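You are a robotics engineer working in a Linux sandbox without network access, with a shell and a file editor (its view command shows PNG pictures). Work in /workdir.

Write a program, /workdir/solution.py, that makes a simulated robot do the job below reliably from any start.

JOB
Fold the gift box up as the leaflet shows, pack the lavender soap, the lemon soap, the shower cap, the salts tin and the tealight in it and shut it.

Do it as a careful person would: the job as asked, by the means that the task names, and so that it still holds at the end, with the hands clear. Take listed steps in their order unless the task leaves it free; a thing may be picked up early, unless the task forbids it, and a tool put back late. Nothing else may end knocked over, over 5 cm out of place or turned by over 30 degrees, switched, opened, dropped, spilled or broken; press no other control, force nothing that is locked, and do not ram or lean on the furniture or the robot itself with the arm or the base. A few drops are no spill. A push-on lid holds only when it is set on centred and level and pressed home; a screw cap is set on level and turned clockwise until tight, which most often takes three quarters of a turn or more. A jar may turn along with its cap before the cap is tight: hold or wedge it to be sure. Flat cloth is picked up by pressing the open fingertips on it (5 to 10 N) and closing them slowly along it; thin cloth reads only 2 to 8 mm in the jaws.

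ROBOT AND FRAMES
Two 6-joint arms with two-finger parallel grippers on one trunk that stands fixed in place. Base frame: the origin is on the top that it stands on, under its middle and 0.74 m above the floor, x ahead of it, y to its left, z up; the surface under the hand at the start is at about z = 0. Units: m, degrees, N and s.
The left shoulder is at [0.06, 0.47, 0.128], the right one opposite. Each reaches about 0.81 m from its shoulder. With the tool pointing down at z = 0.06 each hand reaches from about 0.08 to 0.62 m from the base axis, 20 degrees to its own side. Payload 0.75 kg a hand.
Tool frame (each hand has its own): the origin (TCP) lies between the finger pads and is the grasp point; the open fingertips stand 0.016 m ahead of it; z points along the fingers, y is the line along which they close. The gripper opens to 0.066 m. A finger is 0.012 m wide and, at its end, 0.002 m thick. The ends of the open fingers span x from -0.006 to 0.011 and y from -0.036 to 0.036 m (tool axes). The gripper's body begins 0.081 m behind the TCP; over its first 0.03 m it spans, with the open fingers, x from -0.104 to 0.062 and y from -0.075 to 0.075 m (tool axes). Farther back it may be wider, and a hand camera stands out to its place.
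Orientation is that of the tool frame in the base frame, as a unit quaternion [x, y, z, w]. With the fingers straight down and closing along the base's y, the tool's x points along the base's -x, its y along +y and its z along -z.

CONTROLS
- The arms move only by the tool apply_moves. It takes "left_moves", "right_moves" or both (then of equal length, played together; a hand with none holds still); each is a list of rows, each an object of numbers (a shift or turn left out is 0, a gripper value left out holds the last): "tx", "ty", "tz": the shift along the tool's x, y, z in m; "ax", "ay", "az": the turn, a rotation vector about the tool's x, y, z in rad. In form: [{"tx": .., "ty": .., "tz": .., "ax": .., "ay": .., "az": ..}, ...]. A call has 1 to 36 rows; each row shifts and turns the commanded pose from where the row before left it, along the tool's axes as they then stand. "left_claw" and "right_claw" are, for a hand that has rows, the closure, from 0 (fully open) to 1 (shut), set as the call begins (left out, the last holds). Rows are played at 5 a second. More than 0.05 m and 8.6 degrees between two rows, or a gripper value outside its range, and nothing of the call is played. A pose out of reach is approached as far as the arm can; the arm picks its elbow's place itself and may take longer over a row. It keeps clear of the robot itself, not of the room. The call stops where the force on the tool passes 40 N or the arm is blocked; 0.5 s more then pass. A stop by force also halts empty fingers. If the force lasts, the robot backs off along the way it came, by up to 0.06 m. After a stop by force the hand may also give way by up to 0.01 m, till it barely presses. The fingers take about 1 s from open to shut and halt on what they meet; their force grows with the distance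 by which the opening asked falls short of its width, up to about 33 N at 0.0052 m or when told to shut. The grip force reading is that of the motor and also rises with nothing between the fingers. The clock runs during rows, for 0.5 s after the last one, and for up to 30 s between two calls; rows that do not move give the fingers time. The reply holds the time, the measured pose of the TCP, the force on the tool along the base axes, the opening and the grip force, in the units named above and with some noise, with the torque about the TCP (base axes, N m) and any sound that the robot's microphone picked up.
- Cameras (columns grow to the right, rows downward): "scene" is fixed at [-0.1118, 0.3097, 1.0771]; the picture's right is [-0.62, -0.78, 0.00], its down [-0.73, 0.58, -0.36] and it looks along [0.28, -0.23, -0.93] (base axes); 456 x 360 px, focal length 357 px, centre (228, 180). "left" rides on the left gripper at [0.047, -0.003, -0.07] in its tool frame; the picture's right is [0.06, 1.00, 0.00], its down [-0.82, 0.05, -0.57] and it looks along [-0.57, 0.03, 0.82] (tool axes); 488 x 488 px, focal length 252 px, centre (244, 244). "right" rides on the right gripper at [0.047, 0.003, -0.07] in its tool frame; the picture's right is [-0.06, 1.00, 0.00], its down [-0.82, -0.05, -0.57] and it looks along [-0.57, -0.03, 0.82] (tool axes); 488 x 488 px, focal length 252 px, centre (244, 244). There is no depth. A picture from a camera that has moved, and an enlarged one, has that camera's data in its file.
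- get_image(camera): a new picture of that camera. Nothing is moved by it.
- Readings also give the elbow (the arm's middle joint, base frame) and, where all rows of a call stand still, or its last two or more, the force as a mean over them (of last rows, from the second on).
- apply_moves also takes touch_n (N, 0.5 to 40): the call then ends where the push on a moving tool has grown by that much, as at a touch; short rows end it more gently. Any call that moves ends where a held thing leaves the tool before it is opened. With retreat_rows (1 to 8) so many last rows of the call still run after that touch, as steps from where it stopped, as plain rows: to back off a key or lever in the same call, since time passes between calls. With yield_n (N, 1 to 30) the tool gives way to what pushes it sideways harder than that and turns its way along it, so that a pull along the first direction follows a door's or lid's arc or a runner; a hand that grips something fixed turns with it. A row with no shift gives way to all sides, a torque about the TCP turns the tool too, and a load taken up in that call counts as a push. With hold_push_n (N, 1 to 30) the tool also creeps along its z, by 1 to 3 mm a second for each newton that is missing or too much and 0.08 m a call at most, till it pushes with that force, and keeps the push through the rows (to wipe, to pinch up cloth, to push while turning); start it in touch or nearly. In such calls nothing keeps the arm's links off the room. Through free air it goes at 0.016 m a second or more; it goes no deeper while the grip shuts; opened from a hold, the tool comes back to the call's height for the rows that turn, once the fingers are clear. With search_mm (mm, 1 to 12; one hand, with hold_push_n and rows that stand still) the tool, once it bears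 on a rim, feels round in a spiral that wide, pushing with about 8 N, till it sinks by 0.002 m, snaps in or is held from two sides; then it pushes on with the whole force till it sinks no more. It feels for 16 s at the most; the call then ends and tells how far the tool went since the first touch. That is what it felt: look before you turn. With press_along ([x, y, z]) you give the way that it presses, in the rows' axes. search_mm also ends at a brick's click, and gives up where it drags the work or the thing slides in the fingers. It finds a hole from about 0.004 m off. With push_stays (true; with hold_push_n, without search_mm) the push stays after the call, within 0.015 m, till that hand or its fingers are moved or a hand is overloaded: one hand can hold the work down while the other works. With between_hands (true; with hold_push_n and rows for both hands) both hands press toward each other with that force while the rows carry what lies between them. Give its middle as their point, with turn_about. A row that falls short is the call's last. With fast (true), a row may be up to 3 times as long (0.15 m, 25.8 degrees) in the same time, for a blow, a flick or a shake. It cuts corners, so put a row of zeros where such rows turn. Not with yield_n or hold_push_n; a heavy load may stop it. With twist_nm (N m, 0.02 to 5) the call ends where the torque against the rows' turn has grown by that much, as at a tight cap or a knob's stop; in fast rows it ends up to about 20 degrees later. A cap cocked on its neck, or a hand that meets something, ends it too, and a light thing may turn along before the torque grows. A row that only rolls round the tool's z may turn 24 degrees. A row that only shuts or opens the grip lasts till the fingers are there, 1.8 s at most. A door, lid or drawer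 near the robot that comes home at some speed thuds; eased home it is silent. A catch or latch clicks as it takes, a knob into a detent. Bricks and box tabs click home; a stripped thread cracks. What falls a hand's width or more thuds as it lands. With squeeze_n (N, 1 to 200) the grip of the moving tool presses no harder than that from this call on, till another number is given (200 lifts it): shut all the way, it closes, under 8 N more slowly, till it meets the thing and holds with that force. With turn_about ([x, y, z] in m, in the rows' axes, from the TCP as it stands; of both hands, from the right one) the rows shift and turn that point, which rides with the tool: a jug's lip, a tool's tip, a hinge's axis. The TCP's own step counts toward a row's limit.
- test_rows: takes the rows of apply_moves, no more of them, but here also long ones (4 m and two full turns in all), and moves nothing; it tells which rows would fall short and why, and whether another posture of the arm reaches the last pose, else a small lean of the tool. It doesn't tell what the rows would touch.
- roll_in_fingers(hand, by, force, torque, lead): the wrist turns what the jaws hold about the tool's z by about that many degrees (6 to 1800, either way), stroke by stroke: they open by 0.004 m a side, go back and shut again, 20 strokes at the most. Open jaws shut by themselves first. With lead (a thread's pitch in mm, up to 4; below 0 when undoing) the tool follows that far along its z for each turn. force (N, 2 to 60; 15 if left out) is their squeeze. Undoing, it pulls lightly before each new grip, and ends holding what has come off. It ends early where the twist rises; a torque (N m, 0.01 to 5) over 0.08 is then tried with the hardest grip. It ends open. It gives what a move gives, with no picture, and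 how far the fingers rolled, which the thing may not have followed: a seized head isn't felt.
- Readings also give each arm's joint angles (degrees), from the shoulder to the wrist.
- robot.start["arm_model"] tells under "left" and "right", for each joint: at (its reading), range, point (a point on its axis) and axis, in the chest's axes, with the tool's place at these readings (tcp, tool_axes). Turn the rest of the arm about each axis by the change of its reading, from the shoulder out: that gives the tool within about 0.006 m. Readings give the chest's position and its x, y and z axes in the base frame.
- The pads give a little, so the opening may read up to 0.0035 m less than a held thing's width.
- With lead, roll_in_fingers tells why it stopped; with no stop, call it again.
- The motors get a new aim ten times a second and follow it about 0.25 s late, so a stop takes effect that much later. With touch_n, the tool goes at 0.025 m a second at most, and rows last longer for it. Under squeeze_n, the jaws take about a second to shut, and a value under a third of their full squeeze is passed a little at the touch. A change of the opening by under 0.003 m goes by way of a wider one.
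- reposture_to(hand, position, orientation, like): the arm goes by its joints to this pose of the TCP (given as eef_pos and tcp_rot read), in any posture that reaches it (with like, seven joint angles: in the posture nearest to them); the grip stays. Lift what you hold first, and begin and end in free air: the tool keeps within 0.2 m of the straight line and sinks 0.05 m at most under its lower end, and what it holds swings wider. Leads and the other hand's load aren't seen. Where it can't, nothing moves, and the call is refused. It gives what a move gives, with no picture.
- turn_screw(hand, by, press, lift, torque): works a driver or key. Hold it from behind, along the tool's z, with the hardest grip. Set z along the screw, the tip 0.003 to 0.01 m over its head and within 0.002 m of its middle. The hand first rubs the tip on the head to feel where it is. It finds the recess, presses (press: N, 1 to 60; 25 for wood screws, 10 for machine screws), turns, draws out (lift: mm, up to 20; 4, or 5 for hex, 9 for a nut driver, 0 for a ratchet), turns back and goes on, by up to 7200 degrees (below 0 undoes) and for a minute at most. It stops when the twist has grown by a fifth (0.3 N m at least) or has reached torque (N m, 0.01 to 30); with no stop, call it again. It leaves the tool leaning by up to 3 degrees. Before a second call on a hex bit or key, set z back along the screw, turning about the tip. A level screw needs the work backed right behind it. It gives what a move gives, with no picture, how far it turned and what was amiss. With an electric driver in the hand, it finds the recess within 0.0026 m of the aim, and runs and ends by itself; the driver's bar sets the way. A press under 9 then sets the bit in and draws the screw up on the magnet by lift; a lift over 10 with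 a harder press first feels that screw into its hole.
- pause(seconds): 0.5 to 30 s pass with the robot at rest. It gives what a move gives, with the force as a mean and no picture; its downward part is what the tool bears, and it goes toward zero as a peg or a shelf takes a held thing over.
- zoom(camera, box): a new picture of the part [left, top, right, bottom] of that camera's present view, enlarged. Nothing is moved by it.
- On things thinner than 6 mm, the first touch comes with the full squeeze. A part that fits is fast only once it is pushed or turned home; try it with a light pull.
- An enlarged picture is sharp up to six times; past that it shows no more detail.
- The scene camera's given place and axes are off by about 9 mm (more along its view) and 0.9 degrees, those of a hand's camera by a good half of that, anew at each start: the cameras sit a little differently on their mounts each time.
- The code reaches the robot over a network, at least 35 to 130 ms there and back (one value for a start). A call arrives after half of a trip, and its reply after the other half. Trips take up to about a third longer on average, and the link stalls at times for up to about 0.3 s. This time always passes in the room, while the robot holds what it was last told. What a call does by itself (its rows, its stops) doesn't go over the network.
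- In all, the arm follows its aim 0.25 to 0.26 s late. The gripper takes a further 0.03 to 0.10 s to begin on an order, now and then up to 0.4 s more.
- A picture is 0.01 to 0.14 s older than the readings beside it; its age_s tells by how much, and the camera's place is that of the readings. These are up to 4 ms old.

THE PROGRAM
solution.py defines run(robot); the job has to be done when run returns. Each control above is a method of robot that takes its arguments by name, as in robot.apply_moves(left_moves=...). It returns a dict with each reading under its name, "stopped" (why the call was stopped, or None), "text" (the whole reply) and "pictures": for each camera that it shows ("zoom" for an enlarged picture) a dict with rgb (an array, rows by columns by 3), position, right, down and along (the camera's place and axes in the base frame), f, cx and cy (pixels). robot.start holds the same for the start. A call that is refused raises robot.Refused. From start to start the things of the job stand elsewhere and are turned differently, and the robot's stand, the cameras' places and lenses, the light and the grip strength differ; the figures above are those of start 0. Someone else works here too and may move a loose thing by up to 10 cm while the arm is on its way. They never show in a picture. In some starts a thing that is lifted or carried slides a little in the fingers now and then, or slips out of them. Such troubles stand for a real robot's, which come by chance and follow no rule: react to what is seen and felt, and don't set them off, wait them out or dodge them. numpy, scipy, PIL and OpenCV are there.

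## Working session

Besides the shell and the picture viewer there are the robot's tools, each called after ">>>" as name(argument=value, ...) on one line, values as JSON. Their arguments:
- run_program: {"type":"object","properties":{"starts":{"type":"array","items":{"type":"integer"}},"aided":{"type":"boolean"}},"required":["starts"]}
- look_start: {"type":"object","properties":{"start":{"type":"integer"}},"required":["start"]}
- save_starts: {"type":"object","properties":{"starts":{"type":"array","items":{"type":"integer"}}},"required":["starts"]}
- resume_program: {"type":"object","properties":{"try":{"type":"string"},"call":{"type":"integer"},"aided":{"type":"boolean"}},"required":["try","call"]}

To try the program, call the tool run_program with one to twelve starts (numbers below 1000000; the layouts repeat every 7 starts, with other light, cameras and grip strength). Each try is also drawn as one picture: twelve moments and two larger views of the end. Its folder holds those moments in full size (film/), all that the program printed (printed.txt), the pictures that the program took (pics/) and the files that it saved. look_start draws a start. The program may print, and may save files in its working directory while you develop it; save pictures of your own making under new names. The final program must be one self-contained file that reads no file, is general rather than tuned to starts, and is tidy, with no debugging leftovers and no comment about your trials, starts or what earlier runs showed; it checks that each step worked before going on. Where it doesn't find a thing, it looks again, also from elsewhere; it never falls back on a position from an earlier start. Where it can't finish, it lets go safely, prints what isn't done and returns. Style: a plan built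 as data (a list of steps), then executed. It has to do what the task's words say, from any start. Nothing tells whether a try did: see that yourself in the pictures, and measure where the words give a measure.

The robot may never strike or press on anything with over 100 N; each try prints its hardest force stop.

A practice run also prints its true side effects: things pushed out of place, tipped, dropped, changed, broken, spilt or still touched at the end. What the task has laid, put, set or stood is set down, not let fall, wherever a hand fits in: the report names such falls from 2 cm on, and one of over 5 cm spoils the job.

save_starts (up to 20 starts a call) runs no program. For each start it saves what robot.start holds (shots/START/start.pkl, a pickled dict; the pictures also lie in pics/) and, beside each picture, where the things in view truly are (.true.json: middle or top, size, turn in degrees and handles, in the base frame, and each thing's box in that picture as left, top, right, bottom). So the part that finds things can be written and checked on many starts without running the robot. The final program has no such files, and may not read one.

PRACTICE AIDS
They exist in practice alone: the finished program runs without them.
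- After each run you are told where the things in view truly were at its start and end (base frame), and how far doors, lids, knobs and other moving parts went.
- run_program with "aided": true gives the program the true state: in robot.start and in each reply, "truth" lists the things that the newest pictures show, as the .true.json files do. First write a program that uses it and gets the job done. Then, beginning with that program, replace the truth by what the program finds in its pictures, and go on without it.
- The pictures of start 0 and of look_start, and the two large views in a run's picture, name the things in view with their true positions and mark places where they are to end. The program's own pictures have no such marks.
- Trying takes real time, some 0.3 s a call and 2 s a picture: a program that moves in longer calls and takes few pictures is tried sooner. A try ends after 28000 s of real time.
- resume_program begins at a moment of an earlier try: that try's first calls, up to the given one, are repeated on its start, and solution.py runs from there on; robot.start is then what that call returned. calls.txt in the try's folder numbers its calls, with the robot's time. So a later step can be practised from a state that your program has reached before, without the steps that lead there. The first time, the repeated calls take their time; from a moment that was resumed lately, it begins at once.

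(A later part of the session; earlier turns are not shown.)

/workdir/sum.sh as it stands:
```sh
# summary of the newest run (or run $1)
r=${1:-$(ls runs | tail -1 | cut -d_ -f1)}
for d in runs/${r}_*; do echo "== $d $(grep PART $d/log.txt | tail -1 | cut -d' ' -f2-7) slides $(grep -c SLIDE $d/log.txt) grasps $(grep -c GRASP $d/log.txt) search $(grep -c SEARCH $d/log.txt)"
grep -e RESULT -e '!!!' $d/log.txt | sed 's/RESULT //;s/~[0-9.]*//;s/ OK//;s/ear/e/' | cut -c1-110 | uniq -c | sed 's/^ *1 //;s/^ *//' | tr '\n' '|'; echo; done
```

```bash
cd /workdir; cat src/view.py src/belief.py
```

```text
# ---------------------------------------------------------------- pictures
def ramp(values, low, high):
    return np.clip((values - low) / (high - low), 0, 1)


def disc(size):
    return cv2.getStructuringElement(cv2.MORPH_ELLIPSE, (size, size))


def sample(image, uv):
    """Values of a picture at these places; 0 outside."""
    flat_uv = np.float32(uv - 0.5).reshape(-1, 2)
    padded = np.resize(flat_uv, (len(flat_uv) // 1000 + 1, 1000, 2))
    values = cv2.remap(image, padded, None, cv2.INTER_LINEAR).reshape((-1,) + image.shape[2:])
    return values[:len(flat_uv)].reshape(uv.shape[:-1] + image.shape[2:])


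def camera_pose(picture):
    return pose(picture["position"], Rotation.from_matrix(np.c_[picture["right"], picture["down"], picture["along"]]).as_matrix())


class View:
    """A picture with its colours sorted: teal is the card, and where it is dark the robot hides what lies behind."""

    def __init__(self, camera, picture, q=None):
        self.camera, self.q, self.pose = camera, q, camera_pose(picture)
        self.f, self.centre = picture["f"], vec(picture["cx"], picture["cy"])
        rgb = cv2.GaussianBlur(np.float32(picture["rgb"]), (0, 0), 0.6)
        plain = (rgb.min(2) > 0.72 * rgb.max(2)) & (rgb.min(2) > 90) & (rgb.max(2) < 252)
        white = np.median(rgb[plain], 0) if plain.sum() > 3000 else np.ones(3)
        self.rgb = rgb * np.float32(white.mean() / white)
        self.hsv = cv2.cvtColor(self.rgb / 255, cv2.COLOR_RGB2HSV)
        red, green, blue = np.moveaxis(self.rgb, 2, 0)
        self.tint = green - red - np.maximum(blue - 1.15 * green, 0)
        self.teal = ramp(self.tint / (green + red + 20), 0.08, 0.24)
        dark = np.uint8((self.rgb.max(2) < (62 if camera in SIGN else 85)) & (self.teal < 0.5))
        self.clear = np.float32(1 - cv2.dilate(cv2.morphologyEx(dark, cv2.MORPH_OPEN, disc(7)), disc(5)))

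    def hide_fingers(self, tool, width):
        """Leave out what the camera's own gripper hides."""
        for s in (1, -1):
            outline = vec((0.02, 0.017, -0.022), (0.011, -0.001, 0.017), (-0.002, -0.0015, 0.017), (-0.03, 0.006, -0.064))
            uv = self.project(apply(tool, (outline + width / 2 * Y) * (1, s, 1)))
            corners = np.r_[uv, [(uv[-1, 0], 2000), (2000 * s, 2000), (2000 * s, uv[0, 1])]]
            cv2.fillPoly(self.clear, [np.int32(corners)], 0)

    def hide(self, balls):
        """Leave out what lies behind these balls."""
        depths = (balls[:, :3] - self.pose[:3, 3]) @ self.pose[:3, 2]
        ahead = depths > 0.05
        for uv, radius in zip(self.project(balls[ahead, :3]), self.f * balls[ahead, 3] / depths[ahead]):
            cv2.circle(self.clear, np.int32(uv).tolist(), int(radius) + 1, 0, -1)

    def project(self, points):
        local = (points - self.pose[:3, 3]) @ self.pose[:3, :3]
        return np.clip(self.centre + self.f * local[..., :2] / np.maximum(local[..., 2:], 1e-4), -9000, 9000)

    def rays(self, uv):
        return np.concatenate([(uv - self.centre) / self.f, np.ones(uv.shape[:-1] + (1,))], -1) @ self.pose[:3, :3].T

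    def pixels(self, step):
        rows, columns = self.clear.shape
        return np.mgrid[step / 2:columns:step, step / 2:rows:step].reshape(2, -1).T

    def normals(self, points, directions):
        """Where edges through these points lie in the picture, and the directions square to them."""
        uv = self.project(points)
        along = self.project(points + 1e-4 * directions) - uv
        return uv, along[:, ::-1] * (1, -1) / (np.linalg.norm(along, axis=1)[:, None] + 1e-9)

    def leverage(self, points, normals):
        """How far each edge moves along its normal in the picture, for each part of a twist of its point."""
        local = (points - self.pose[:3, 3]) @ self.pose[:3, :3]
        slope = np.c_[normals, -(normals * local[:, :2]).sum(1) / local[:, 2]] * (self.f / local[:, 2:])
        slope = slope @ self.pose[:3, :3].T
        return np.c_[np.cross(points, slope), slope]


STEPS = np.arange(-44, 44.1, 1.0)


def find_steps(tint, inner, clear, uv, normals, reach):
    """How far along each normal a region ends, and whether it was found to end within reach."""
    steps = STEPS[np.abs(STEPS) <= reach.max(initial=0) + 4]
    line = uv[:, None] + steps[:, None] * normals[:, None]
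    tint, inner, clear = (sample(image, line) for image in (tint, inner, clear))
    fall = tint[:, 2:-4] - tint[:, 4:-2], tint[:, 1:-5] - tint[:, 3:-3], tint[:, 3:-3] - tint[:, 5:-1]
    drop = np.maximum(inner[:, :-6], inner[:, 1:-5]) - np.minimum(inner[:, 4:-2], inner[:, 5:-1])
    far = np.abs(steps[3:-3]) / (reach[:, None] + 1)
    valid = (drop > 0.45) & (fall[0] > fall[1]) & (fall[0] >= fall[2]) & (fall[0] > 6) & (clear[:, :-6] * clear[:, 6:] > 0.9)
    best = np.argmax(valid * (far < 1) * (1.5 - far) * drop, 1)
    here, before, after = (a[np.arange(len(uv)), best] for a in fall)
    found = (valid & (far < 1)).any(1)
    return steps[3:-3][best] + 0.5 * (after - before) / np.maximum(2 * here - before - after, 1e-3) * found, found


# ---------------------------------------------------------------- how the card looks
def make_faces():
    """For each plate the planes that bound it, and which of them are printed teal rather than cut."""
    planes, printed = np.zeros((len(PLATES), 9, 4), "f4"), np.ones((len(PLATES), 9), bool)
    planes[:] = (0, 0, -1, 0)
    planes[:, 0] = (0, 0, 1, -CARD)
    for k, (_, outline) in enumerate(PLATES):
        for j, (a, b, normal) in enumerate(sides(outline), 2):
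            planes[k, j] = (*normal, 0, -normal @ a)
            printed[k, j] = any(inside(other, (a + b) / 2 + 0.0005 * normal) for _, other in PLATES)
    return planes, printed


PLANES, PRINTED = make_faces()
OWNER = np.array([NAMES.index(name) for name, _ in PLATES])
RIMS = np.array([(OWNER[k], x, y, z, dx, dy, 0) for k, (_, outline) in enumerate(PLATES)
                 for x, y, dx, dy in along_sides(outline, 0.007) for z in (0, CARD)])


def lineage(name):
    return [name] + lineage(PANELS[name][0]) if name else []


MOVED_BY = np.array([[hinge in lineage(name) for hinge in HINGES] for name in NAMES])


def cast(places, origin, rays):
    """For each ray, how far it goes till it meets the card, and whether it meets a teal face."""
    planes = (PLANES @ np.linalg.inv(places[OWNER])).astype("f4")
    height, rate = planes @ np.float32([*origin, 1]), planes[..., :3] @ np.float32(rays.T)
    way = -height[..., None] / np.where(np.abs(rate) < 1e-9, np.float32(1e-9), rate)
    entries = np.where(rate < 0, way, np.float32(0))
    entry = entries.max(1)
    entry[(entry >= np.where(rate < 0, np.float32(9), way).min(1)) | (entry == 0)] = np.inf
    plate, each = entry.argmin(0), np.arange(len(rays))
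    distance = entry[plate, each]
    return distance, PRINTED[plate, entries[plate, :, each].argmax(1)] & np.isfinite(distance)


def rim_points(places, rims):
    T = places[rims[:, 0].astype(int)]
    return np.einsum("nij,nj->ni", T[:, :3, :3], rims[:, 1:4]) + T[:, :3, 3], np.einsum("nij,nj->ni", T[:, :3, :3], rims[:, 4:])


def visible_rims(view, places):
    """The pieces of the card's edges where teal ends in this view, turned so that their normals point away from it."""
    uv, normals = view.normals(*rim_points(places, RIMS))
    seen = np.flatnonzero(sample(view.clear, uv + vec(-3.5, 3.5)[:, None, None] * normals).min(0) > 0.9)
    probes = uv[seen] + vec(-1, 1, -2.6, 2.6)[:, None, None] * normals[seen]
    distance, teal = (a.reshape(4, -1) for a in cast(places, view.pose[:3, 3], view.rays(probes).reshape(-1, 3)))
    own = (rim_points(places, RIMS[seen])[0] - view.pose[:3, 3]) @ view.pose[:3, 2]
    good = (teal[0] != teal[1]) & (teal[:2] == teal[2:]).all(0) & (distance.min(0) > own - 0.02)
    rims = RIMS[seen[good]]
    rims[teal[1, good], 4:] *= -1
    return rims


# ---------------------------------------------------------------- what is believed, and how surely
BOX, FOLDS = np.arange(3), 3 + np.arange(len(HINGES))
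MOUNT = {camera: 17 + 6 * k + np.arange(6) for k, camera in enumerate(("left", "right", "scene"))}
OFFSET = {hand: 35 + 12 * k + np.arange(6) for k, hand in enumerate(SIGN)}
SWAY = {hand: OFFSET[hand] + 6 for hand in SIGN}
SWAYING = vec(0.06, 0.12, 0.12, 0.15, 0.2, 0.2)


def twists(points, axes):
    """The twists of turns by one degree about these axes."""
    return np.radians(np.c_[axes, np.cross(points, axes)])


def shifts(directions):
    return np.c_[0 * directions, directions]


def finger_edges(width):
    """Points on the fingertips' outline as a hand's camera sees it, in the tool frame, and their directions."""
    lines = [((0.0087, 0.0004, 0), -X, (0.002, 0.008, 5)), ((-0.0013, 0.0004, 0), vec(-0.341, 0.09, -1), (0.003, 0.035, 10)),
             ((0.0087, 0.0021, 0), vec(-0.203, -0.431, 1), (-0.003, -0.028, 10))]
    edges = np.array([(vec(0, width / 2, 0.0156) + corner + t * way, way) for corner, way, span in lines for t in np.linspace(*span)])
    return np.r_[edges[:, 0], edges[:, 0] * (1, -1, 1)], np.r_[-edges[:, 1], edges[:, 1] * (1, -1, 1)]


class Belief:
    """A Kalman filter over the box's pose, the folds, the cameras' mounts and the errors of the joints."""

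    def __init__(self, start):
        self.x, spread = np.zeros(59), np.zeros(59)
        spread[BOX], spread[FOLDS], spread[MOUNT["scene"]] = (0.03, 0.03, 4), 0.1, [0.008, 0.008, 0.014] + [0.9] * 3
        self.mounts, self.last = {}, {}
        for hand in SIGN:
            spread[MOUNT[hand]], spread[OFFSET[hand]], spread[SWAY[hand]] = [0.004, 0.004, 0.006] + [0.35] * 3, (1.3, 0.7, 0.7, 3, 1.6, 2.5), SWAYING
            tool = pose(start[hand + "_eef_pos"], Rotation.from_quat(start[hand + "_tcp_rot"]).as_matrix())
            self.mounts[hand], self.last[hand] = np.linalg.inv(tool) @ camera_pose(start["pictures"][hand]), ik(hand, tool)
        self.P = np.diag(spread ** 2)

    def view(self, camera, picture):
        view = View(camera, picture)
        view.given = view.pose
        if camera in SIGN:
            view.q = ik(camera, view.given @ np.linalg.inv(self.mounts[camera]))
        self.aim(view, self.x)
        return view

    def tool(self, view, x):
        return fk(view.camera, view.q + x[OFFSET[view.camera]] + x[SWAY[view.camera]])

    def aim(self, view, x):
        """Put a view's camera where it truly is; returns what moves it, and by which twists."""
        mount, hand = x[MOUNT[view.camera]], view.camera
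        place, index, moves = view.given, MOUNT[view.camera], np.zeros((0, 6))
        if hand in SIGN:
            points, axes, tool = chain(hand, view.q + x[OFFSET[hand]] + x[SWAY[hand]])
            place, index = tool @ self.mounts[hand], np.r_[index, OFFSET[hand], SWAY[hand]]
            moves = np.tile(twists(points, axes), (2, 1))
        view.pose = place @ pose(mount[:3], expm(np.radians(mount[3:])))
        return index, np.r_[shifts(place[:3, :3].T), twists(view.pose[:3, 3], place[:3, :3].T), moves]

    def set(self, index, mean, spread):
        """Forget what was believed of some values."""
        self.P[index], self.P[:, index] = 0, 0
        self.x[index], self.P[index, index] = mean, np.square(spread)

    def blur(self, index, spread):
        self.P[index, index] += np.square(spread)

    def move(self, hand, q):
        """The part of the joints' errors that depends on the posture fades as the arm moves on."""
        kept, index = 0.95 * np.exp(-np.linalg.norm(q - self.last[hand]) / 40), SWAY[hand]
        self.x[index] *= kept
        self.P[index] *= kept
        self.P[:, index] *= kept
        self.blur(index, SWAYING * np.sqrt(1 - kept ** 2))
        self.last[hand] = q

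    def places(self, x):
        return flat(*x[BOX]) @ np.array(list(frames(dict(zip(HINGES, x[FOLDS]))).values()))

    def edges(self, view, x, rims):
        """Where pieces of the card's edges lie in a view, their normals, and how each value moves them."""
        places = self.places(x)
        index, moves = self.aim(view, x)
        points, directions = rim_points(places, rims)
        uv, normals = view.normals(points, directions)
        leverage = view.leverage(points, normals)
        pivots, axes = rim_points(places, CREASES)
        J = np.zeros((len(uv), len(x)))
        J[:, BOX] = leverage @ np.r_[shifts(np.array([X, Y])), twists(places[0, :3, 3], Z[None])].T
        J[:, FOLDS] = leverage @ twists(pivots, axes).T * MOVED_BY[rims[:, 0].astype(int)]
        J[:, index] = -leverage @ moves.T
        return uv, normals, J

    def solve(self, x, J, misses, noise, scale):
        """The values that best fit misses measured at x, with little heed to those beyond scale; and their covariance."""
        known, step = np.linalg.inv(self.P), 0 * x
        for _ in range(4):
            weights = 1 / noise ** 2 / (1 + ((misses - J @ step) / scale) ** 2) ** 2
            information = known + (J.T * weights) @ J
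            step = np.linalg.solve(information, J.T @ (weights * misses) + known @ (self.x - x))
            scale = np.maximum(0.7 * scale, 1.2)
        return x + step, np.linalg.inv(information)

    def settle(self, view, x, P, rounds):
        """Fit the card's edges to a view, beginning at x and seeking as far as P suggests."""
        for k, share in enumerate(rounds):
            if k % 2 == 0:
                self.aim(view, x)
                rims = visible_rims(view, self.places(x))
            uv, normals, J = self.edges(view, x, rims)
            reach = np.clip(share * np.sqrt(((J @ P) * J).sum(1)), 2.5, 40)
            misses, found = find_steps(view.tint, view.teal, view.clear, uv, normals, reach)
            noise = np.hypot(0.4, 0.0004 * np.linalg.norm(J[:, MOUNT[view.camera][:3]], axis=1)) * max(1, found.sum() / 25) ** 0.5
            x, fitted = self.solve(x, J[found], misses[found], noise[found], reach[found])
        return x, fitted

    def sight_fingers(self, views, width):
        """Find a hand camera's place on the gripper from the outline of the open fingertips."""
        view, index = copy.copy(views[0]), MOUNT[views[0].camera]
        light = np.max([v.rgb.max(2) for v in views], 0)
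        points, directions = finger_edges(width)
        x = self.x
        for reach in (30, 20, 10, 5, 3, 3):
            moves = self.aim(view, x)[1][:6]
            tool = self.tool(view, x)
            uv, normals = view.normals(apply(tool, points), directions @ tool[:3, :3].T)
            misses, found = find_steps(-light, ramp(light, 115, 70), 1 + 0 * light, uv, normals, np.full(len(uv), reach))
            J = np.zeros((len(uv), len(x)))
            J[:, index] = -view.leverage(apply(tool, points), normals) @ moves.T
            x, P = self.solve(x, J[found], misses[found], 0.8, reach)
        if found.mean() > 0.7:
            self.x, self.P = x, P
        return found.mean()

    def judge(self, view, x):
        """How well values explain a view: as a score, as the number of edges that fit, and of those that should."""
        self.aim(view, x)
        places = self.places(x)
        uv, normals, J = self.edges(view, x, visible_rims(view, places))
        reach = 1.5 + 0.0007 * np.linalg.norm(J[:, MOUNT[view.camera][:3]], axis=1)
        misses, found = find_steps(view.tint, view.teal, view.clear, uv, normals, reach)
        pixels = view.pixels(11 if view.camera in SIGN else 7)
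        teal = cast(places, view.pose[:3, 3], view.rays(pixels))[1]
        agreement = (sample(view.clear, pixels) * (2 * sample(view.teal, pixels) - 1)) @ teal
        surprise = (x - self.x) @ np.linalg.solve(self.P, x - self.x)
        return 1.4 * found.sum() - 0.4 * len(found) + agreement - surprise, found.sum(), len(found)

    def fit(self, view, chance, seek):
        """The best of several fits to a view, from guesses spread as widely as the doubt; with its judgement."""
        doubt, start = np.sqrt(np.diag(self.P)), self.x.copy()
        guesses = list(chance.multivariate_normal(self.x, self.P, 2)) + [self.x]
        if seek:
            self.aim(view, start)
            start[BOX] = seek_box([view], dict(zip(HINGES, start[FOLDS])), start[BOX], 2.5 * doubt[BOX] + (0.03, 0.03, 6), chance)
            guesses.append(start)
        for j in FOLDS[doubt[FOLDS] > 7]:
            steps = np.linspace(0, 2 * doubt[j], int(doubt[j] / 8) + 2)[1:]
            guesses += [start + step * self.P[j] / self.P[j, j] for step in np.r_[steps, -steps] if -25 < start[j] + step < 175]
        narrow = np.ones(len(start))
        narrow[FOLDS], narrow[BOX] = 7 / doubt[FOLDS], (0.012, 0.012, 4) / doubt[BOX]
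        P = self.P * np.outer(*[np.minimum(narrow, 1)] * 2)
        fits = [self.settle(view, x, P, (2.2, 1.4, 0.8, 0.4))[0] for x in guesses]
        x = max(fits, key=lambda x: self.judge(view, x)[0])
        x, P = self.settle(view, x, P, (0.6, 0.3, 0.1, 0))
        return x, P, self.judge(view, x)

    def after(self, views, chance, seek=False):
        """The belief after these views, its score, and the share of the edges that were found where it puts them."""
        new, total = copy.deepcopy(self), np.zeros(3)
        for view in views:
            if view.camera in SIGN:
                new.move(view.camera, view.q)
            x, P, verdict = new.fit(view, chance, seek)
            total += verdict
            if verdict[1] > 0.5 * verdict[2] + 2:
                new.x, new.P = x, P
        return new, total[0], total[1] / (total[2] + 5)


CREASES = np.array([(NAMES.index(name), *PANELS[name][1], CARD / 2, *PANELS[name][2], 0) for name in HINGES])
```

```bash
cd /workdir; cat src/cell.py src/find.py
```

```text
# ---------------------------------------------------------------- the robot with its eyes
# Places of the left hand, the heading of its camera, and its lean, from which the table is looked over.
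OUTLOOKS = [((0.32, 0.29, 0.315), 180, -14), ((0.22, 0.24, 0.32), -90, 0),
            ((0.15, 0.22, 0.32), 0, 0), ((0.29, 0.13, 0.315), 90, -10)]
POST = np.array([(0, 0, z, 0.05 if z < 0.07 else 0.03) for z in np.arange(0.02, 1, 0.02)])
FEET = np.array([(*xy, 0, plate) for xy, plate, _ in STANDS])


class Cell(Motion):
    """Keeps track of the box, its folds and the items."""

    def __init__(self, robot):
        super().__init__(robot)
        self.belief, self.free = Belief(robot.start), None
        self.items = {row[0]: Item(*row) for row in ITEMS}

    def shoot(self, camera):
        view = self.belief.view(camera, self.robot.get_image(camera=camera)["pictures"][camera])
        view.screens = np.concatenate([POST] + [arm.balls for hand, arm in self.arms.items() if hand != camera])
        view.width = self.arms[camera].width if camera in SIGN else 0
        return view

    def screened(self, view):
        """A view as it is now believed to have been taken, without what the robot hides in it."""
        self.belief.aim(view, self.belief.x)
        view.hide(view.screens)
        if view.camera in SIGN:
            view.hide_fingers(self.belief.tool(view, self.belief.x), view.width)
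        return view

    def adopt(self, belief):
        box = flat(*belief.x[BOX])
        for item in self.placed():
            if self.holds(item):
                item.pose = box @ np.linalg.inv(self.box) @ item.pose
        self.belief, self.box, self.angles = belief, box, dict(zip(HINGES, belief.x[FOLDS]))
        for hand, arm in self.arms.items():
            arm.offset = belief.x[OFFSET[hand]] + belief.x[SWAY[hand]]

    def look_round(self, swing=0):
        """Views of the table from both hands and from above."""
        views = []
        for k, (place, heading, lean) in enumerate(OUTLOOKS):
            for hand, s in SIGN.items():
                way = turn(2, -s * (heading - swing)) @ X
                self.travel(hand, aim(vec(*place) * (1, -s, 1), leaning(way, lean), np.cross(Z, way), NONE), OPEN)
                views.append(self.shoot(hand))
            if k % 2 == 0:
                views.append(self.shoot("scene"))
        self.rest()
        return [self.shoot("scene")] + views

    def survey(self):
        """Find the blank, and by it the errors of cameras and joints; then the table, the items and all else."""
        unknown = np.min([np.linalg.norm(GRID - SHOULDER[hand][:2], axis=-1) for hand in SIGN], 0) > 0.22
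        for arm in self.arms.values():
            unknown &= np.linalg.norm(GRID - arm.pose[:2, 3], axis=-1) > 0.08
        self.ground, views = Ground(unknown, np.where(unknown, 0.24, -1.0)), []
        for swing in (0, 20):
            views += self.look_round(swing)
            if self.find_blank(views):
                break
        else:
            raise Trouble("the blank is not to be found")
        views, middle = [self.screened(view) for view in views], self.box[:2, 3]
        table = map_table(views, middle)
        known = stamp(with_radii(apply(self.box, card_points(self.angles)), 0), 0.02) | stamp(FEET, 0)
        self.free = table & ~stamp(FEET, 0)
        for item in self.items.values():
            if item.hue is None:
                self.free &= depth(map_things(views, table, known, middle) < 0.055) > 0.02
            if self.find(item, views, self.free):
                known |= stamp(item.balls, 0.025)
        self.ground = Ground(table, map_things(views, table, known, middle))

    def find_blank(self, views):
        for hand in SIGN:
            self.belief.sight_fingers([view for view in views if view.camera == hand], self.arms[hand].width)
        guesses = []
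        for heading in (0, 90, 180, 270):
            belief = copy.deepcopy(self.belief)
            belief.x[BOX] = seek_box(views[:1], {}, vec(0.2, 0, heading), vec(0.35, 0.45, 45), self.chance)
            guesses.append(belief.after(views[:1], self.chance))
        belief, _, found = max(guesses, key=lambda guess: guess[1])[0].after(views[1:], self.chance, True)
        if found > 0.7:
            self.adopt(belief)
        return found > 0.7

    def expect(self, **folds):
        """Tell what some folds have become: a likely angle and a spread for each."""
        for name, (angle, spread) in folds.items():
            self.belief.set(FOLDS[HINGES.index(name)], angle, spread)

    def doubt(self, name):
        k = FOLDS[HINGES.index(name)]
        return np.sqrt(self.belief.P[k, k])

    def measure(self, *names):
        """Look with one camera after the other, and then from the resting pose, till these folds are known well."""
        for k, camera in enumerate(("scene", *SIGN, "scene")):
            if max(map(self.doubt, names)) < 3.5:
                return
            if k == 3:
                self.rest()
            self.look(camera)

    def slid(self, box):
        """Tell that the box is being slid to this pose."""
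        step = np.r_[(box - self.box)[:2, 3], yaw_of(np.linalg.inv(self.box) @ box)]
        self.belief.x[BOX] += 0.85 * step
        self.belief.blur(BOX, 0.2 * np.abs(step) + (0.004, 0.004, 2))
        self.adopt(self.belief)

    def look(self, camera, seek=False):
        """Bring what is believed of the box up to date; where the view does not bear it out, seek the box anew."""
        self.belief.blur(BOX, (0.002, 0.002, 0.7))
        self.belief.blur(FOLDS, np.where(np.abs(self.belief.x[FOLDS]) > 4, 1.5, 0.2))
        views = [self.screened(self.shoot(camera))]
        belief, score, found = self.belief.after(views, self.chance, seek)
        if found < 0.7 and camera in SIGN:
            views.insert(0, self.screened(self.shoot("scene")))
            belief, score, found = self.belief.after(views, self.chance, seek)
        if found < 0.7:
            self.belief.blur(BOX, (0.04, 0.04, 10))
            anew = self.belief.after(views, self.chance, True)
            if anew[1] > score + 25:
                belief, score, found = anew
        self.adopt(belief)
        return self.screened(views[-1])

    def confirm(self, hand, box):
        """Before a hand goes down: make sure that the box still lies where the move was planned for."""
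        self.look(hand)
        if not close_to(box, self.box, 0.02, 6):
            raise Moved("the box has moved")

    def find(self, item, views, allowed):
        """Seek an item on the allowed cells; tell whether it was found."""
        others = self.item_balls(item)
        found, quality = seek_item(views, item, allowed & ~stamp(others, 0), self.chance)
        if quality > item.sure:
            item.pose = found
        return quality > item.sure

    def sees(self, item, view, spread):
        """Whether a view shows an item about where it is believed to be; if so its pose is put right."""
        found, quality = fit_item([view], item, item.pose, spread, self.chance)
        if quality > item.sure:
            item.pose = found
        return quality > item.sure

    def search(self, item):
        """Look for an item that is not where it was: near by from where the hands are, then all over the table."""
        if item.pose is not None:
            views = [self.screened(self.shoot(camera)) for camera in ("scene", *SIGN)]
            if self.find(item, views, self.free & stamp(item.balls, 0.1)):
                return
        for swing in (0, 20):
            if self.find(item, [self.screened(view) for view in self.look_round(swing)], self.free):
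                return
        raise Trouble("the %s is not to be found" % item.name)

    def spot(self, hand, item):
        """Make sure of an item's place with the camera of a hand that is over it."""
        if not self.sees(item, self.look(hand), (0.018, 0.018, 20, 0)):
            self.search(item)

    def grasp_seen(self, hand, item, grasp):
        """How an item sits in the fingers now."""
        view = self.look(hand)
        item.pose = self.arms[hand].pose @ np.linalg.inv(grasp)
        self.sees(item, view, (0.012, 0, 0, 0.005))
        return np.linalg.inv(item.pose) @ self.arms[hand].pose

    def review(self):
        """Check from above that the box and the loose items lie where they are believed to."""
        view = self.look("scene")
        for item in self.items.values():
            if item.pose is None:
                self.search(item)
            elif not self.holds(item) and in_sight(view, item, apply(self.box, card_points(self.angles))):
                if fit_item([view], item, item.pose, (0.015, 0.015, 20, 0), self.chance)[1] < 0.5 * item.sure:
                    self.search(item)


# ---------------------------------------------------------------- finding things
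COMPASS = (turn(2, np.arange(360)) @ X)[:, :2]


def search(score, tries, spread, chance, rounds=6, keep=12):
    """Improve on some tries by scattering new ones ever closer round the best; returns the best ones and their scores."""
    scores = np.concatenate([score(chunk) for chunk in np.array_split(tries, len(tries) // 1000 + 1)])
    for k in range(rounds):
        best = np.argsort(-scores)[:keep]
        new = np.repeat(tries[best], 12, 0)
        new += chance.normal(size=new.shape) * spread * 0.6 ** k
        tries, scores = np.r_[tries[best], new], np.r_[scores[best], score(new)]
    return tries[scores.argmax()], scores.max()


def seek_box(views, angles, near, spread, chance):
    """The pose of the box (x, y, yaw), within a spread of a given one, that best covers the teal in these views."""
    tries = near + spread * chance.uniform(-1, 1, (int(np.prod(spread / vec(0.012, 0.012, 4))) + 200, 3))
    points = card_points(angles)
    points = points[chance.permutation(len(points))[:200]]
    fields = [cv2.GaussianBlur(view.clear * (2.5 * view.teal - 1.5), (0, 0), 1.5) for view in views]

    def score(tries):
        placed = apply(flat(*tries.T), points)
        return sum(sample(field, view.project(placed)).mean(1) for view, field in zip(views, fields))
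    return search(score, tries, vec(0.015, 0.015, 5), chance, 7, 25)[0]


def likeness(view, item):
    """How much each pixel looks like the item; for the white one, how light it is."""
    hue, saturation, value = np.moveaxis(view.hsv, 2, 0)
    if item.hue is None:
        return 10 * np.log(view.rgb.min(2) + 20)
    off = np.abs((hue - item.hue + 180) % 360 - 180)
    return ramp(off, 22, 12) * ramp(saturation / item.saturation, 0.25, 0.65) * ramp(value, 0.15, 0.25)


def outline_match(view, field, item, poses):
    """For each pose of an item: how well its outline fits a view, summed over the outline, and how much of it is seen."""
    eye = apply(np.linalg.inv(poses), view.pose[:3, 3])
    facing = ((eye[:, None] - item.rim) * item.normals).sum(-1) > 0
    rim = item.rim + (item.size[2] - item.skirt * facing)[..., None] * Z
    least = 1.2 * np.linalg.norm(eye[0]) / view.f
    gaps = np.maximum(vec(0.001, 0.003, 0.006), least)[:, None, None, None] * item.normals
    inner, outer = (view.project(apply(poses, rim + s * gaps)) for s in (-1, 1))
    seen = sample(view.clear, inner) * sample(view.clear, outer)
    fit = np.clip(sample(field, inner) - sample(field, outer), -1, 1)
    if item.hue is None:
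        fit -= ramp(sample(view.hsv[..., 1], inner), 0.15, 0.3)
    else:
        fit = 0.75 * fit + 0.25 * ramp(np.linalg.norm(sample(view.rgb, inner) - sample(view.rgb, outer), axis=-1), 10, 70)
    return (fit * seen).mean((0, 2)), seen.mean((0, 2))


def fit_item(views, item, near, spread, chance, count=300):
    """The pose near a given one (within spread: x, y, turn, z) at which an item fits the views best, and how well."""
    fields = [likeness(view, item) for view in views]

    def placed(tries):
        return near @ pose(tries[:, [0, 1, 3]], turn(2, tries[:, 2]))

    def score(tries):
        fit, seen = np.sum([outline_match(view, field, item, placed(tries)) for view, field in zip(views, fields)], 0)
        return fit / np.maximum(seen, 0.6 * len(views) ** 0.5) - 0.01 * ((tries / (spread + 1e-9)) ** 2)[:, [0, 1, 3]].sum(1)
    spread = vec(*spread) * (1, 1, not item.round, 1)
    best, quality = search(score, spread * chance.uniform(-1, 1, (count, 4)), np.minimum(spread, (0.004, 0.004, 10, 0.004)), chance, 7, 6)
    return placed(best[None])[0], quality


def in_sight(view, item, card):
    """Whether neither the robot nor the card hides an item."""
    uv = view.project(apply(item.pose, 1.3 * item.rim + item.size[2] * Z))
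    return sample(view.clear, uv).min() > 0.9 and cdist(uv, view.project(card)).min() > 6


def from_above(view, image, height=0.0):
    """A picture's values for the cells of the grid."""
    return sample(image, view.project(np.dstack([GRID, np.full(GRID.shape[:2], height)])))


def seek_item(views, item, allowed, chance):
    """The pose on the allowed cells at which an item fits the views best, and how well."""
    reach = item.size[1] / 2 - 0.006, np.linalg.norm(item.rim, axis=1).max() + 0.006
    rings = np.rint(vec(*reach)[:, None, None] * (turn(2, np.arange(0, 360, 30)) @ X)[:, :2] / CELL).astype(int)
    fit, seen = 0, 0
    for view in views:
        field, clear = (from_above(view, image, item.size[2]) for image in (likeness(view, item), view.clear))
        for steps in zip(*rings):
            (inner, a), (outer, b) = ([np.roll(image, -step, (0, 1)) for image in (field, clear)] for step in steps)
            fit, seen = fit + np.clip(inner - outer, -1, 1) * a * b, seen + a * b
    total = np.where(allowed, fit / (seen + 12), -1)
    total[total < ndimage.maximum_filter(total, 9)] = -1
    peaks = GRID.reshape(-1, 2)[np.argsort(-total.ravel())[:4 if item.hue is None else 1]]
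    return max((fit_item(views, item, pose((*xy, 0)), (0.012, 0.012, 90, 0), chance, 120) for xy in peaks), key=lambda fit: fit[1])


def stamp(balls, margin):
    """The cells that lie under some balls."""
    mask = np.zeros(GRID.shape[:2], "u1")
    for x, y, _, radius in balls:
        cv2.circle(mask, np.int32((vec(x, y) - CORNER)[::-1] / CELL + 0.5).tolist(), round((radius + margin) / CELL), 1, -1)
    return mask > 0


def hull(mask):
    return cv2.fillConvexPoly(np.zeros(mask.shape, "u1"), cv2.convexHull(cv2.findNonZero(np.uint8(mask))), 1) > 0


def share(views, masks):
    """For each cell, in what share of the views that see it a mask holds; one half where none does."""
    seen = [from_above(view, view.clear) > 0.9 for view in views]
    return (sum(a * b for a, b in zip(seen, masks)) + 0.05) / (sum(seen) + 0.1)


def morph(mask, how, size):
    return cv2.morphologyEx(np.uint8(mask), how, disc(size)) > 0


def map_table(views, middle):
    """The table: the plain stretch round a point on it, up to the straight edges beyond which the floor shows."""
    plain = share(views, [from_above(view, view.hsv[..., 1]) < 0.16 for view in views])
    floor = share(views, [from_above(view, ramp(view.hsv[..., 1], 0.2, 0.24) * (1 - view.teal)) for view in views])
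    floor = morph(floor > 0.55, cv2.MORPH_OPEN, 13)
    labels, _ = ndimage.label(morph(plain > 0.7, cv2.MORPH_OPEN, 7))
    near = labels[np.linalg.norm(GRID - middle, axis=-1) < 0.3]
    table = ndimage.binary_fill_holes(hull(np.isin(labels, near[near > 0])) & ~floor)
    border = table & morph(floor & ~table, cv2.MORPH_DILATE, 5)
    for _ in range(4):
        ahead = np.rint((GRID[border] - middle) @ COMPASS.T / CELL).astype(int)
        votes = np.array([np.bincount(a[a > 0], minlength=300) for a in ahead.T])
        way, steps = np.unravel_index(votes.argmax(), votes.shape)
        if votes.max() > 45:
            beyond = (GRID - middle) @ COMPASS[way] - steps * CELL
            table, border = table & (beyond < CELL), border & (beyond < -3 * CELL)
    return table


def map_things(views, table, known, middle):
    """How high things stand that are not known; a large one is taken to slope back, away from the middle."""
    masks, inner = [], ~known & (depth(table) > 0.02)
    for view in views:
        sharp = cv2.morphologyEx(np.log(view.rgb.min(2) + 20), cv2.MORPH_GRADIENT, disc(3)) > 0.13
        marks = from_above(view, np.maximum(sharp, view.teal) * cv2.erode(view.clear, disc(5))) > 0.4
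        masks.append(morph(marks & inner, cv2.MORPH_CLOSE, 11))
    things, traces = (morph((share(views, masks) > least) & inner, cv2.MORPH_OPEN, 5) for least in (0.55, 0.3))
    labels, _ = ndimage.label(things)
    large = things & (np.bincount(labels.ravel())[labels] > 300)
    large = traces & morph(large, cv2.MORPH_DILATE, 61) & (depth(~things | large) > 0.04) | large
    groups, count = ndimage.label(morph(large, cv2.MORPH_DILATE, 31))
    height = np.where(morph(things, cv2.MORPH_DILATE, 3), 0.05, -1.0)
    for k in range(1, count + 1):
        cells = morph(hull(large & (groups == k)), cv2.MORPH_DILATE, 3)
        ahead = (GRID[cells] - middle) @ COMPASS.T
        height[cells] = np.minimum(0.06 + 1.4 * (ahead[:, ahead.min(0).argmax()] - ahead.min(0).max()), 0.3)
    return height
```

```bash
cd /workdir; cp -r src old/src_080; cat tmp/sub.py; cat tmp/fake.py; cat tmp/vis.py; sh sum.sh 080 | cut -c1-900
```

```text
def sub(f,a,b,n=1):
    f='/workdir/src/'+f+'.py'; s=open(f).read(); assert a in s,(f,a); open(f,'w').write(s.replace(a,b) if n==0 else s.replace(a,b,n))
def between(f,a,b,new):
    f='/workdir/src/'+f+'.py'; s=open(f).read(); i=s.index(a); j=s.index(b,i+1) if b else len(s); open(f,'w').write(s[:i]+new+s[j:])
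# kinematic stand-in for the robot, to catch coding errors before a real run (recorded survey, then blind trust)
import os; os.environ['OPENBLAS_NUM_THREADS']='1'
import pickle,sys,os,time,json,numpy as np
src=open('/workdir/solution.py').read(); G={}; exec(compile(src,'/workdir/solution.py','exec'),G); globals().update({k:v for k,v in G.items() if not k.startswith('__') and k!='print'})
class Fake:
    class Refused(Exception): pass
    def __init__(s,n):
        d=pickle.load(open(f'/workdir/runs/077_start{n}/survey.pkl','rb')); s.start=d['start']; s.t=0; s.log=list(d['log']); s.last={}
        s.T={h:pose(s.start[h+'_eef_pos'],Rotation.from_quat(s.start[h+'_tcp_rot']).as_matrix()) for h in SIGN}; s.w={h:.0658 for h in SIGN}
    def reply(s):
        r=dict(t=s.t,stopped=None,text='')
        for h,T in s.T.items():
            r.update({h+'_eef_pos':T[:3,3],h+'_tcp_rot':Rotation.from_matrix(T[:3,:3]).as_quat(),h+'_joint angles':np.insert(ik(h,T),2,0),h+'_force':[0,0,0],h+'_grip_width':s.w[h]})
        return r
    def apply_moves(s,**k):
        text=''
        for h in SIGN:
            rows=k.get(h+'_moves',[]); assert len(rows)<=36
            for r in rows:
                v=[r.get(x,0) for x in ROW]; assert np.linalg.norm(v[:3])<=.05 and np.linalg.norm(v[3:])<=.15
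            if rows: n=len(rows); s.T[h]=fk(h,CELL_[0].arms[h].goal)
            if h+'_claw' in k:
                assert rows; s.w[h]=.044 if k.get('squeeze_n')==16 else .0658*(1-k[h+'_claw'])
                if k.get('squeeze_n')==200: text='click click'
        s.t+=n*.2+.6; return dict(s.reply(),text=text)
    def pause(s,seconds): s.t+=seconds; return s.reply()
    def get_image(s,camera):
        if s.log: e=s.log.pop(0); assert e['cam']==camera; s.last[camera]=e['pic']; return dict(pictures={camera:e['pic']},truth=e['truth'])
        return dict(pictures=s.last)
n=int(sys.argv[1]) if len(sys.argv)>1 else 4
os.makedirs(f'/tmp/fake{n}',exist_ok=True); os.chdir(f'/tmp/fake{n}'); os.system('rm -f *')
CELL_=[]; _i=Cell.__init__; _s=Cell.survey
def init(s,r): _i(s,r); CELL_.append(s)
def survey(s):
    f=f'/tmp/fake_survey{n}.pkl'
    if os.path.exists(f) and len(sys.argv)<3:
        x,P,m,s.free,P2=pickle.load(open(f,'rb')); s.belief.x,s.belief.P=x,P; s.adopt(s.belief); s.ground=Ground(*m)
        for k in P2: s.items[k].pose=P2[k]
        while s.robot.r.log: s.robot.get_image(camera=s.robot.r.log[0]['cam'])
        s.keep()
    else: _s(s); pickle.dump((s.belief.x,s.belief.P,s.ground.maps,s.free,{k:i.pose for k,i in s.items.items()}),open(f,'wb'))
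    def after(b,views,chance,seek=False):
        b=copy.deepcopy(b); b.P=np.diag(np.minimum(np.diag(b.P),1e-4*(np.arange(59)<2)+1.*(np.arange(59)>1))); b.x[FOLDS[HINGES.index('lid')]]+=3*(b.x[FOLDS[HINGES.index('lid')]]>84); return b,100,1.
    Belief.after=after; G['fit_item']=lambda views,item,near,*a:(near,.9); Arm.learn=lambda s:None
Cell.__init__=init; Cell.survey=survey; pickle_dump=pickle.dump
t=time.time(); f=Fake(n); G['run'](f); print('ok sim',round(f.t),'cpu',round(time.time()-t,1))
import os; os.environ['OPENBLAS_NUM_THREADS']='1'
import pickle,sys,json,time,glob
sys.path.insert(0,'/workdir/tmp'); from mont import mont
for n in ('kin','body','card','item','ground','view','belief','find'):
    f=f'/workdir/src/{n}.py'
    if os.path.exists(f): exec(compile(open(f).read(),f,'exec'))
np.set_printoptions(precision=2,suppress=True,linewidth=170)
def overlay(B,view,x,rgb):
    im=np.ascontiguousarray(rgb[...,::-1]); B.aim(view,x)
    uv,n,J=B.edges(view,x,visible_rims(view,B.places(x)))
    m,f=find_steps(view.tint,view.teal,view.clear,uv,n,np.full(len(uv),2.5))
    for u,o in zip(uv,f): cv2.circle(im,tuple(np.int32((u-.5)*16)),20,(0,255,255) if o else (0,0,255),-1,cv2.LINE_AA,4)
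    return im
def survey_data(n): return pickle.load(open(f'/workdir/runs/077_start{n}/survey.pkl','rb'))
def truth_of(d):
    T={}
    for r in d['log']:
        for t in r['truth']: T[t['name']]=t
    return T
def calibrated(n):
    f=f'/workdir/tmp/cal{n}.pkl'; d=survey_data(n); T=truth_of(d); B=Belief(d['start']); t=T['gift box']; B.set(BOX,vec(*t['centre'][:2],t['yaw']),(.02,.02,2))
    ch=np.random.default_rng(0); V=[B.view(r['cam'],r['pic']) for r in d['log']]
    if os.path.exists(f): B.x,B.P=pickle.load(open(f,'rb'))
    else:
        for h in SIGN: B.sight_fingers([v for v in V if v.camera==h],.0658)
        for v in V:
            if v.camera in SIGN: B.move(v.camera,v.q)
            B.x,B.P,j=B.fit(v,ch)
        pickle.dump((B.x,B.P),open(f,'wb'))
    for v,r in zip(V,d['log']):
        B.aim(v,B.x); v.arms=r['q']
        if v.camera in SIGN: v.hide_fingers(B.tool(v,B.x),.0658)
    return d,T,B,V
STARTS=(0,1,2,3,4,5,6,7,10,16)
== runs/080_start0 back ear+ 188 t442 real483 left slides 3 grasps 0 search 0
side- 84.1 84.3|!!! fold both sides up: stopped in row 7 (left hand): the force on the tool passed its limit at 43 N (the read|side+ 0.7 0.1 NOT DONE|side+ 78.7 92.2 NOT DONE|side+ 93.4 93.0|back e- 88.9 87.8|front e- 87.5 87.1|front e+ 93.3 -34.5|!!! turn the four es in: a pose was out of reach|!!! Stopped (a pose was out of reach). Not done: turn the four es in; stand the front wall up and roll it over|
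== runs/080_start1 front ear- 236 t471 real528 right slides 1 grasps 1 search 0
side+ 88.2 88.8|side- 89.3 89.3|front e+ 94.3 -14.8|back e+ 85.0 -18.5|!!! turn the four es in: stopped in row 7 (right hand): the force on the tool passed its limit at 45 N (the re|front e- -17.1 -16.2 NOT DONE|!!! turn the four es in: a pose was out of reach|front e- -17.6 -16.6 NOT DONE|!!! turn the four es in: a pose was out of reach|front e- -17.7 -16.6 NOT DONE|!!! turn the four es in: a pose was out of reach|front e- -17.6 -16.6 NOT DONE|!!! turn the four es in: a pose was out of reach|front e- -17.7 -16.6 NOT DONE|!!! turn the four es in: a pose was out of reach|front e- -17.6 -16.6 NOT DONE|!!! turn the four es in: a pose was out of reach|front e- -17.7 -16.7 NOT DONE|!!! turn the four es in: a pose was out of reach|front e- -17.7 -16.7 NOT DONE|!!! Stopped (it did not work in 6 more tries). Not done: turn the four es in; stand the front wall up and roll|
== runs/080_start2 lid 555 t1167 real1237 right box slides 7 grasps 12 search 0
side+ 90.9 91.7|side- 83.4 83.7|front e- 87.4 87.2|back e- 88.0 88.3|front e+ 94.3 -30.3|back e+ 85.2 -77.5|front e+ 93.9 -30.2|front 95.2 89.5|!!! fold the lid's wings and flap up: the box has moved|wing+ 94.4 95.1|wing- 93.3 93.0|flap 55.7 53.8|back 19.8 21.7|lid 108.4 0.2 NOT DONE|6 !!! shut the lid: there is no room for the fingers|!!! Stopped (it did not work in 6 more tries). Not done: shut the lid.|
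== runs/080_start3 lid 618 t1266 real1205 left box slides 4 grasps 9 search 8
side+ 87.1 87.7|side- 89.1 89.9|back e- 85.0 -24.2|front e- 92.9 -24.3|front e+ 87.3 87.6|back e+ 57.0 56.4 NOT DONE|back e+ 87.9 87.7|!!! stand the front wall up and roll it over: stopped in row 6 (right hand): the force on the tool passed its |front 1.3 0.9 NOT DONE|front 94.6 89.5|flap 55.9 54.3|wing+ 93.1 93.1|wing- 90.9 88.8|!!! pack the five items: the lavender soap does not stay put|back 16.9 19.5|lid 55.5 61.7 NOT DONE|6 !!! shut the lid: there is no room for the fingers|!!! Stopped (it did not work in 6 more tries). Not done: shut the lid.|
== runs/080_start4 lid 422 t915 real883 left box slides 3 grasps 8 search 0
side+ 86.3 87.0|side- 90.5 88.1|front e+ 87.1 87.2|back e+ 88.0 87.9|front e- 86.4 87.0|back e- 89.1 89.1|front 90.5 89.5|flap 56.4 54.8|wing+ 87.3 87.5|wing- 97.8 95.9|back 19.8 0.0|lid 92.3 4.4|!!! The box is folded, packed and shut.|
== runs/080_start5 front 406 t848 real857 left box slides 4 grasps 6 search 0
side- 84.2 83.4|!!! fold both sides up: stopped in row 12 (left hand): the force on the tool passed its limit at 40 N (the rea|side+ 87.3 76.1|front e- 87.2 87.1|front e+ 88.4 87.7|back e- 88.1 87.8|back e+ 85.0 -83.2|front 49.9 52.2 NOT DONE|!!! stand the front wall up and roll it over: stopped in row 4 (left hand): the force on the tool passed its l|front 49.5 52.4 NOT DONE|!!! stand the front wall up and roll it over: stopped in row 4 (left hand): the force on the tool passed its l|front 48.8 52.5 NOT DONE|!!! stand the front wall up and roll it over: stopped in row 4 (left hand): the force on the tool passed its l|front 49.2 52.5 NOT DONE|!!! stand the front wall up and roll it over: stopped in row 4 (left hand): the force on the tool passed its l|front 49.5 52.5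 NOT DONE|!!! stand the front wall up and roll it over: stopped in row 4 (left hand): the force on the tool passed its l|fr
== runs/080_start6 side- 143 t341 real357 right box slides 0 grasps 0 search 0
side+ 86.6 87.0|!!! fold both sides up: a pose was out of reach|side- 106.9 92.7 NOT DONE|side- 109.0 94.8 NOT DONE|side- 100.5 94.8 NOT DONE|side- 104.9 94.8 NOT DONE|side- 105.1 94.8 NOT DONE|side- 104.7 94.8 NOT DONE|!!! Stopped (it did not work in 6 more tries). Not done: fold both sides up; turn the four es in; stand the fr|
```

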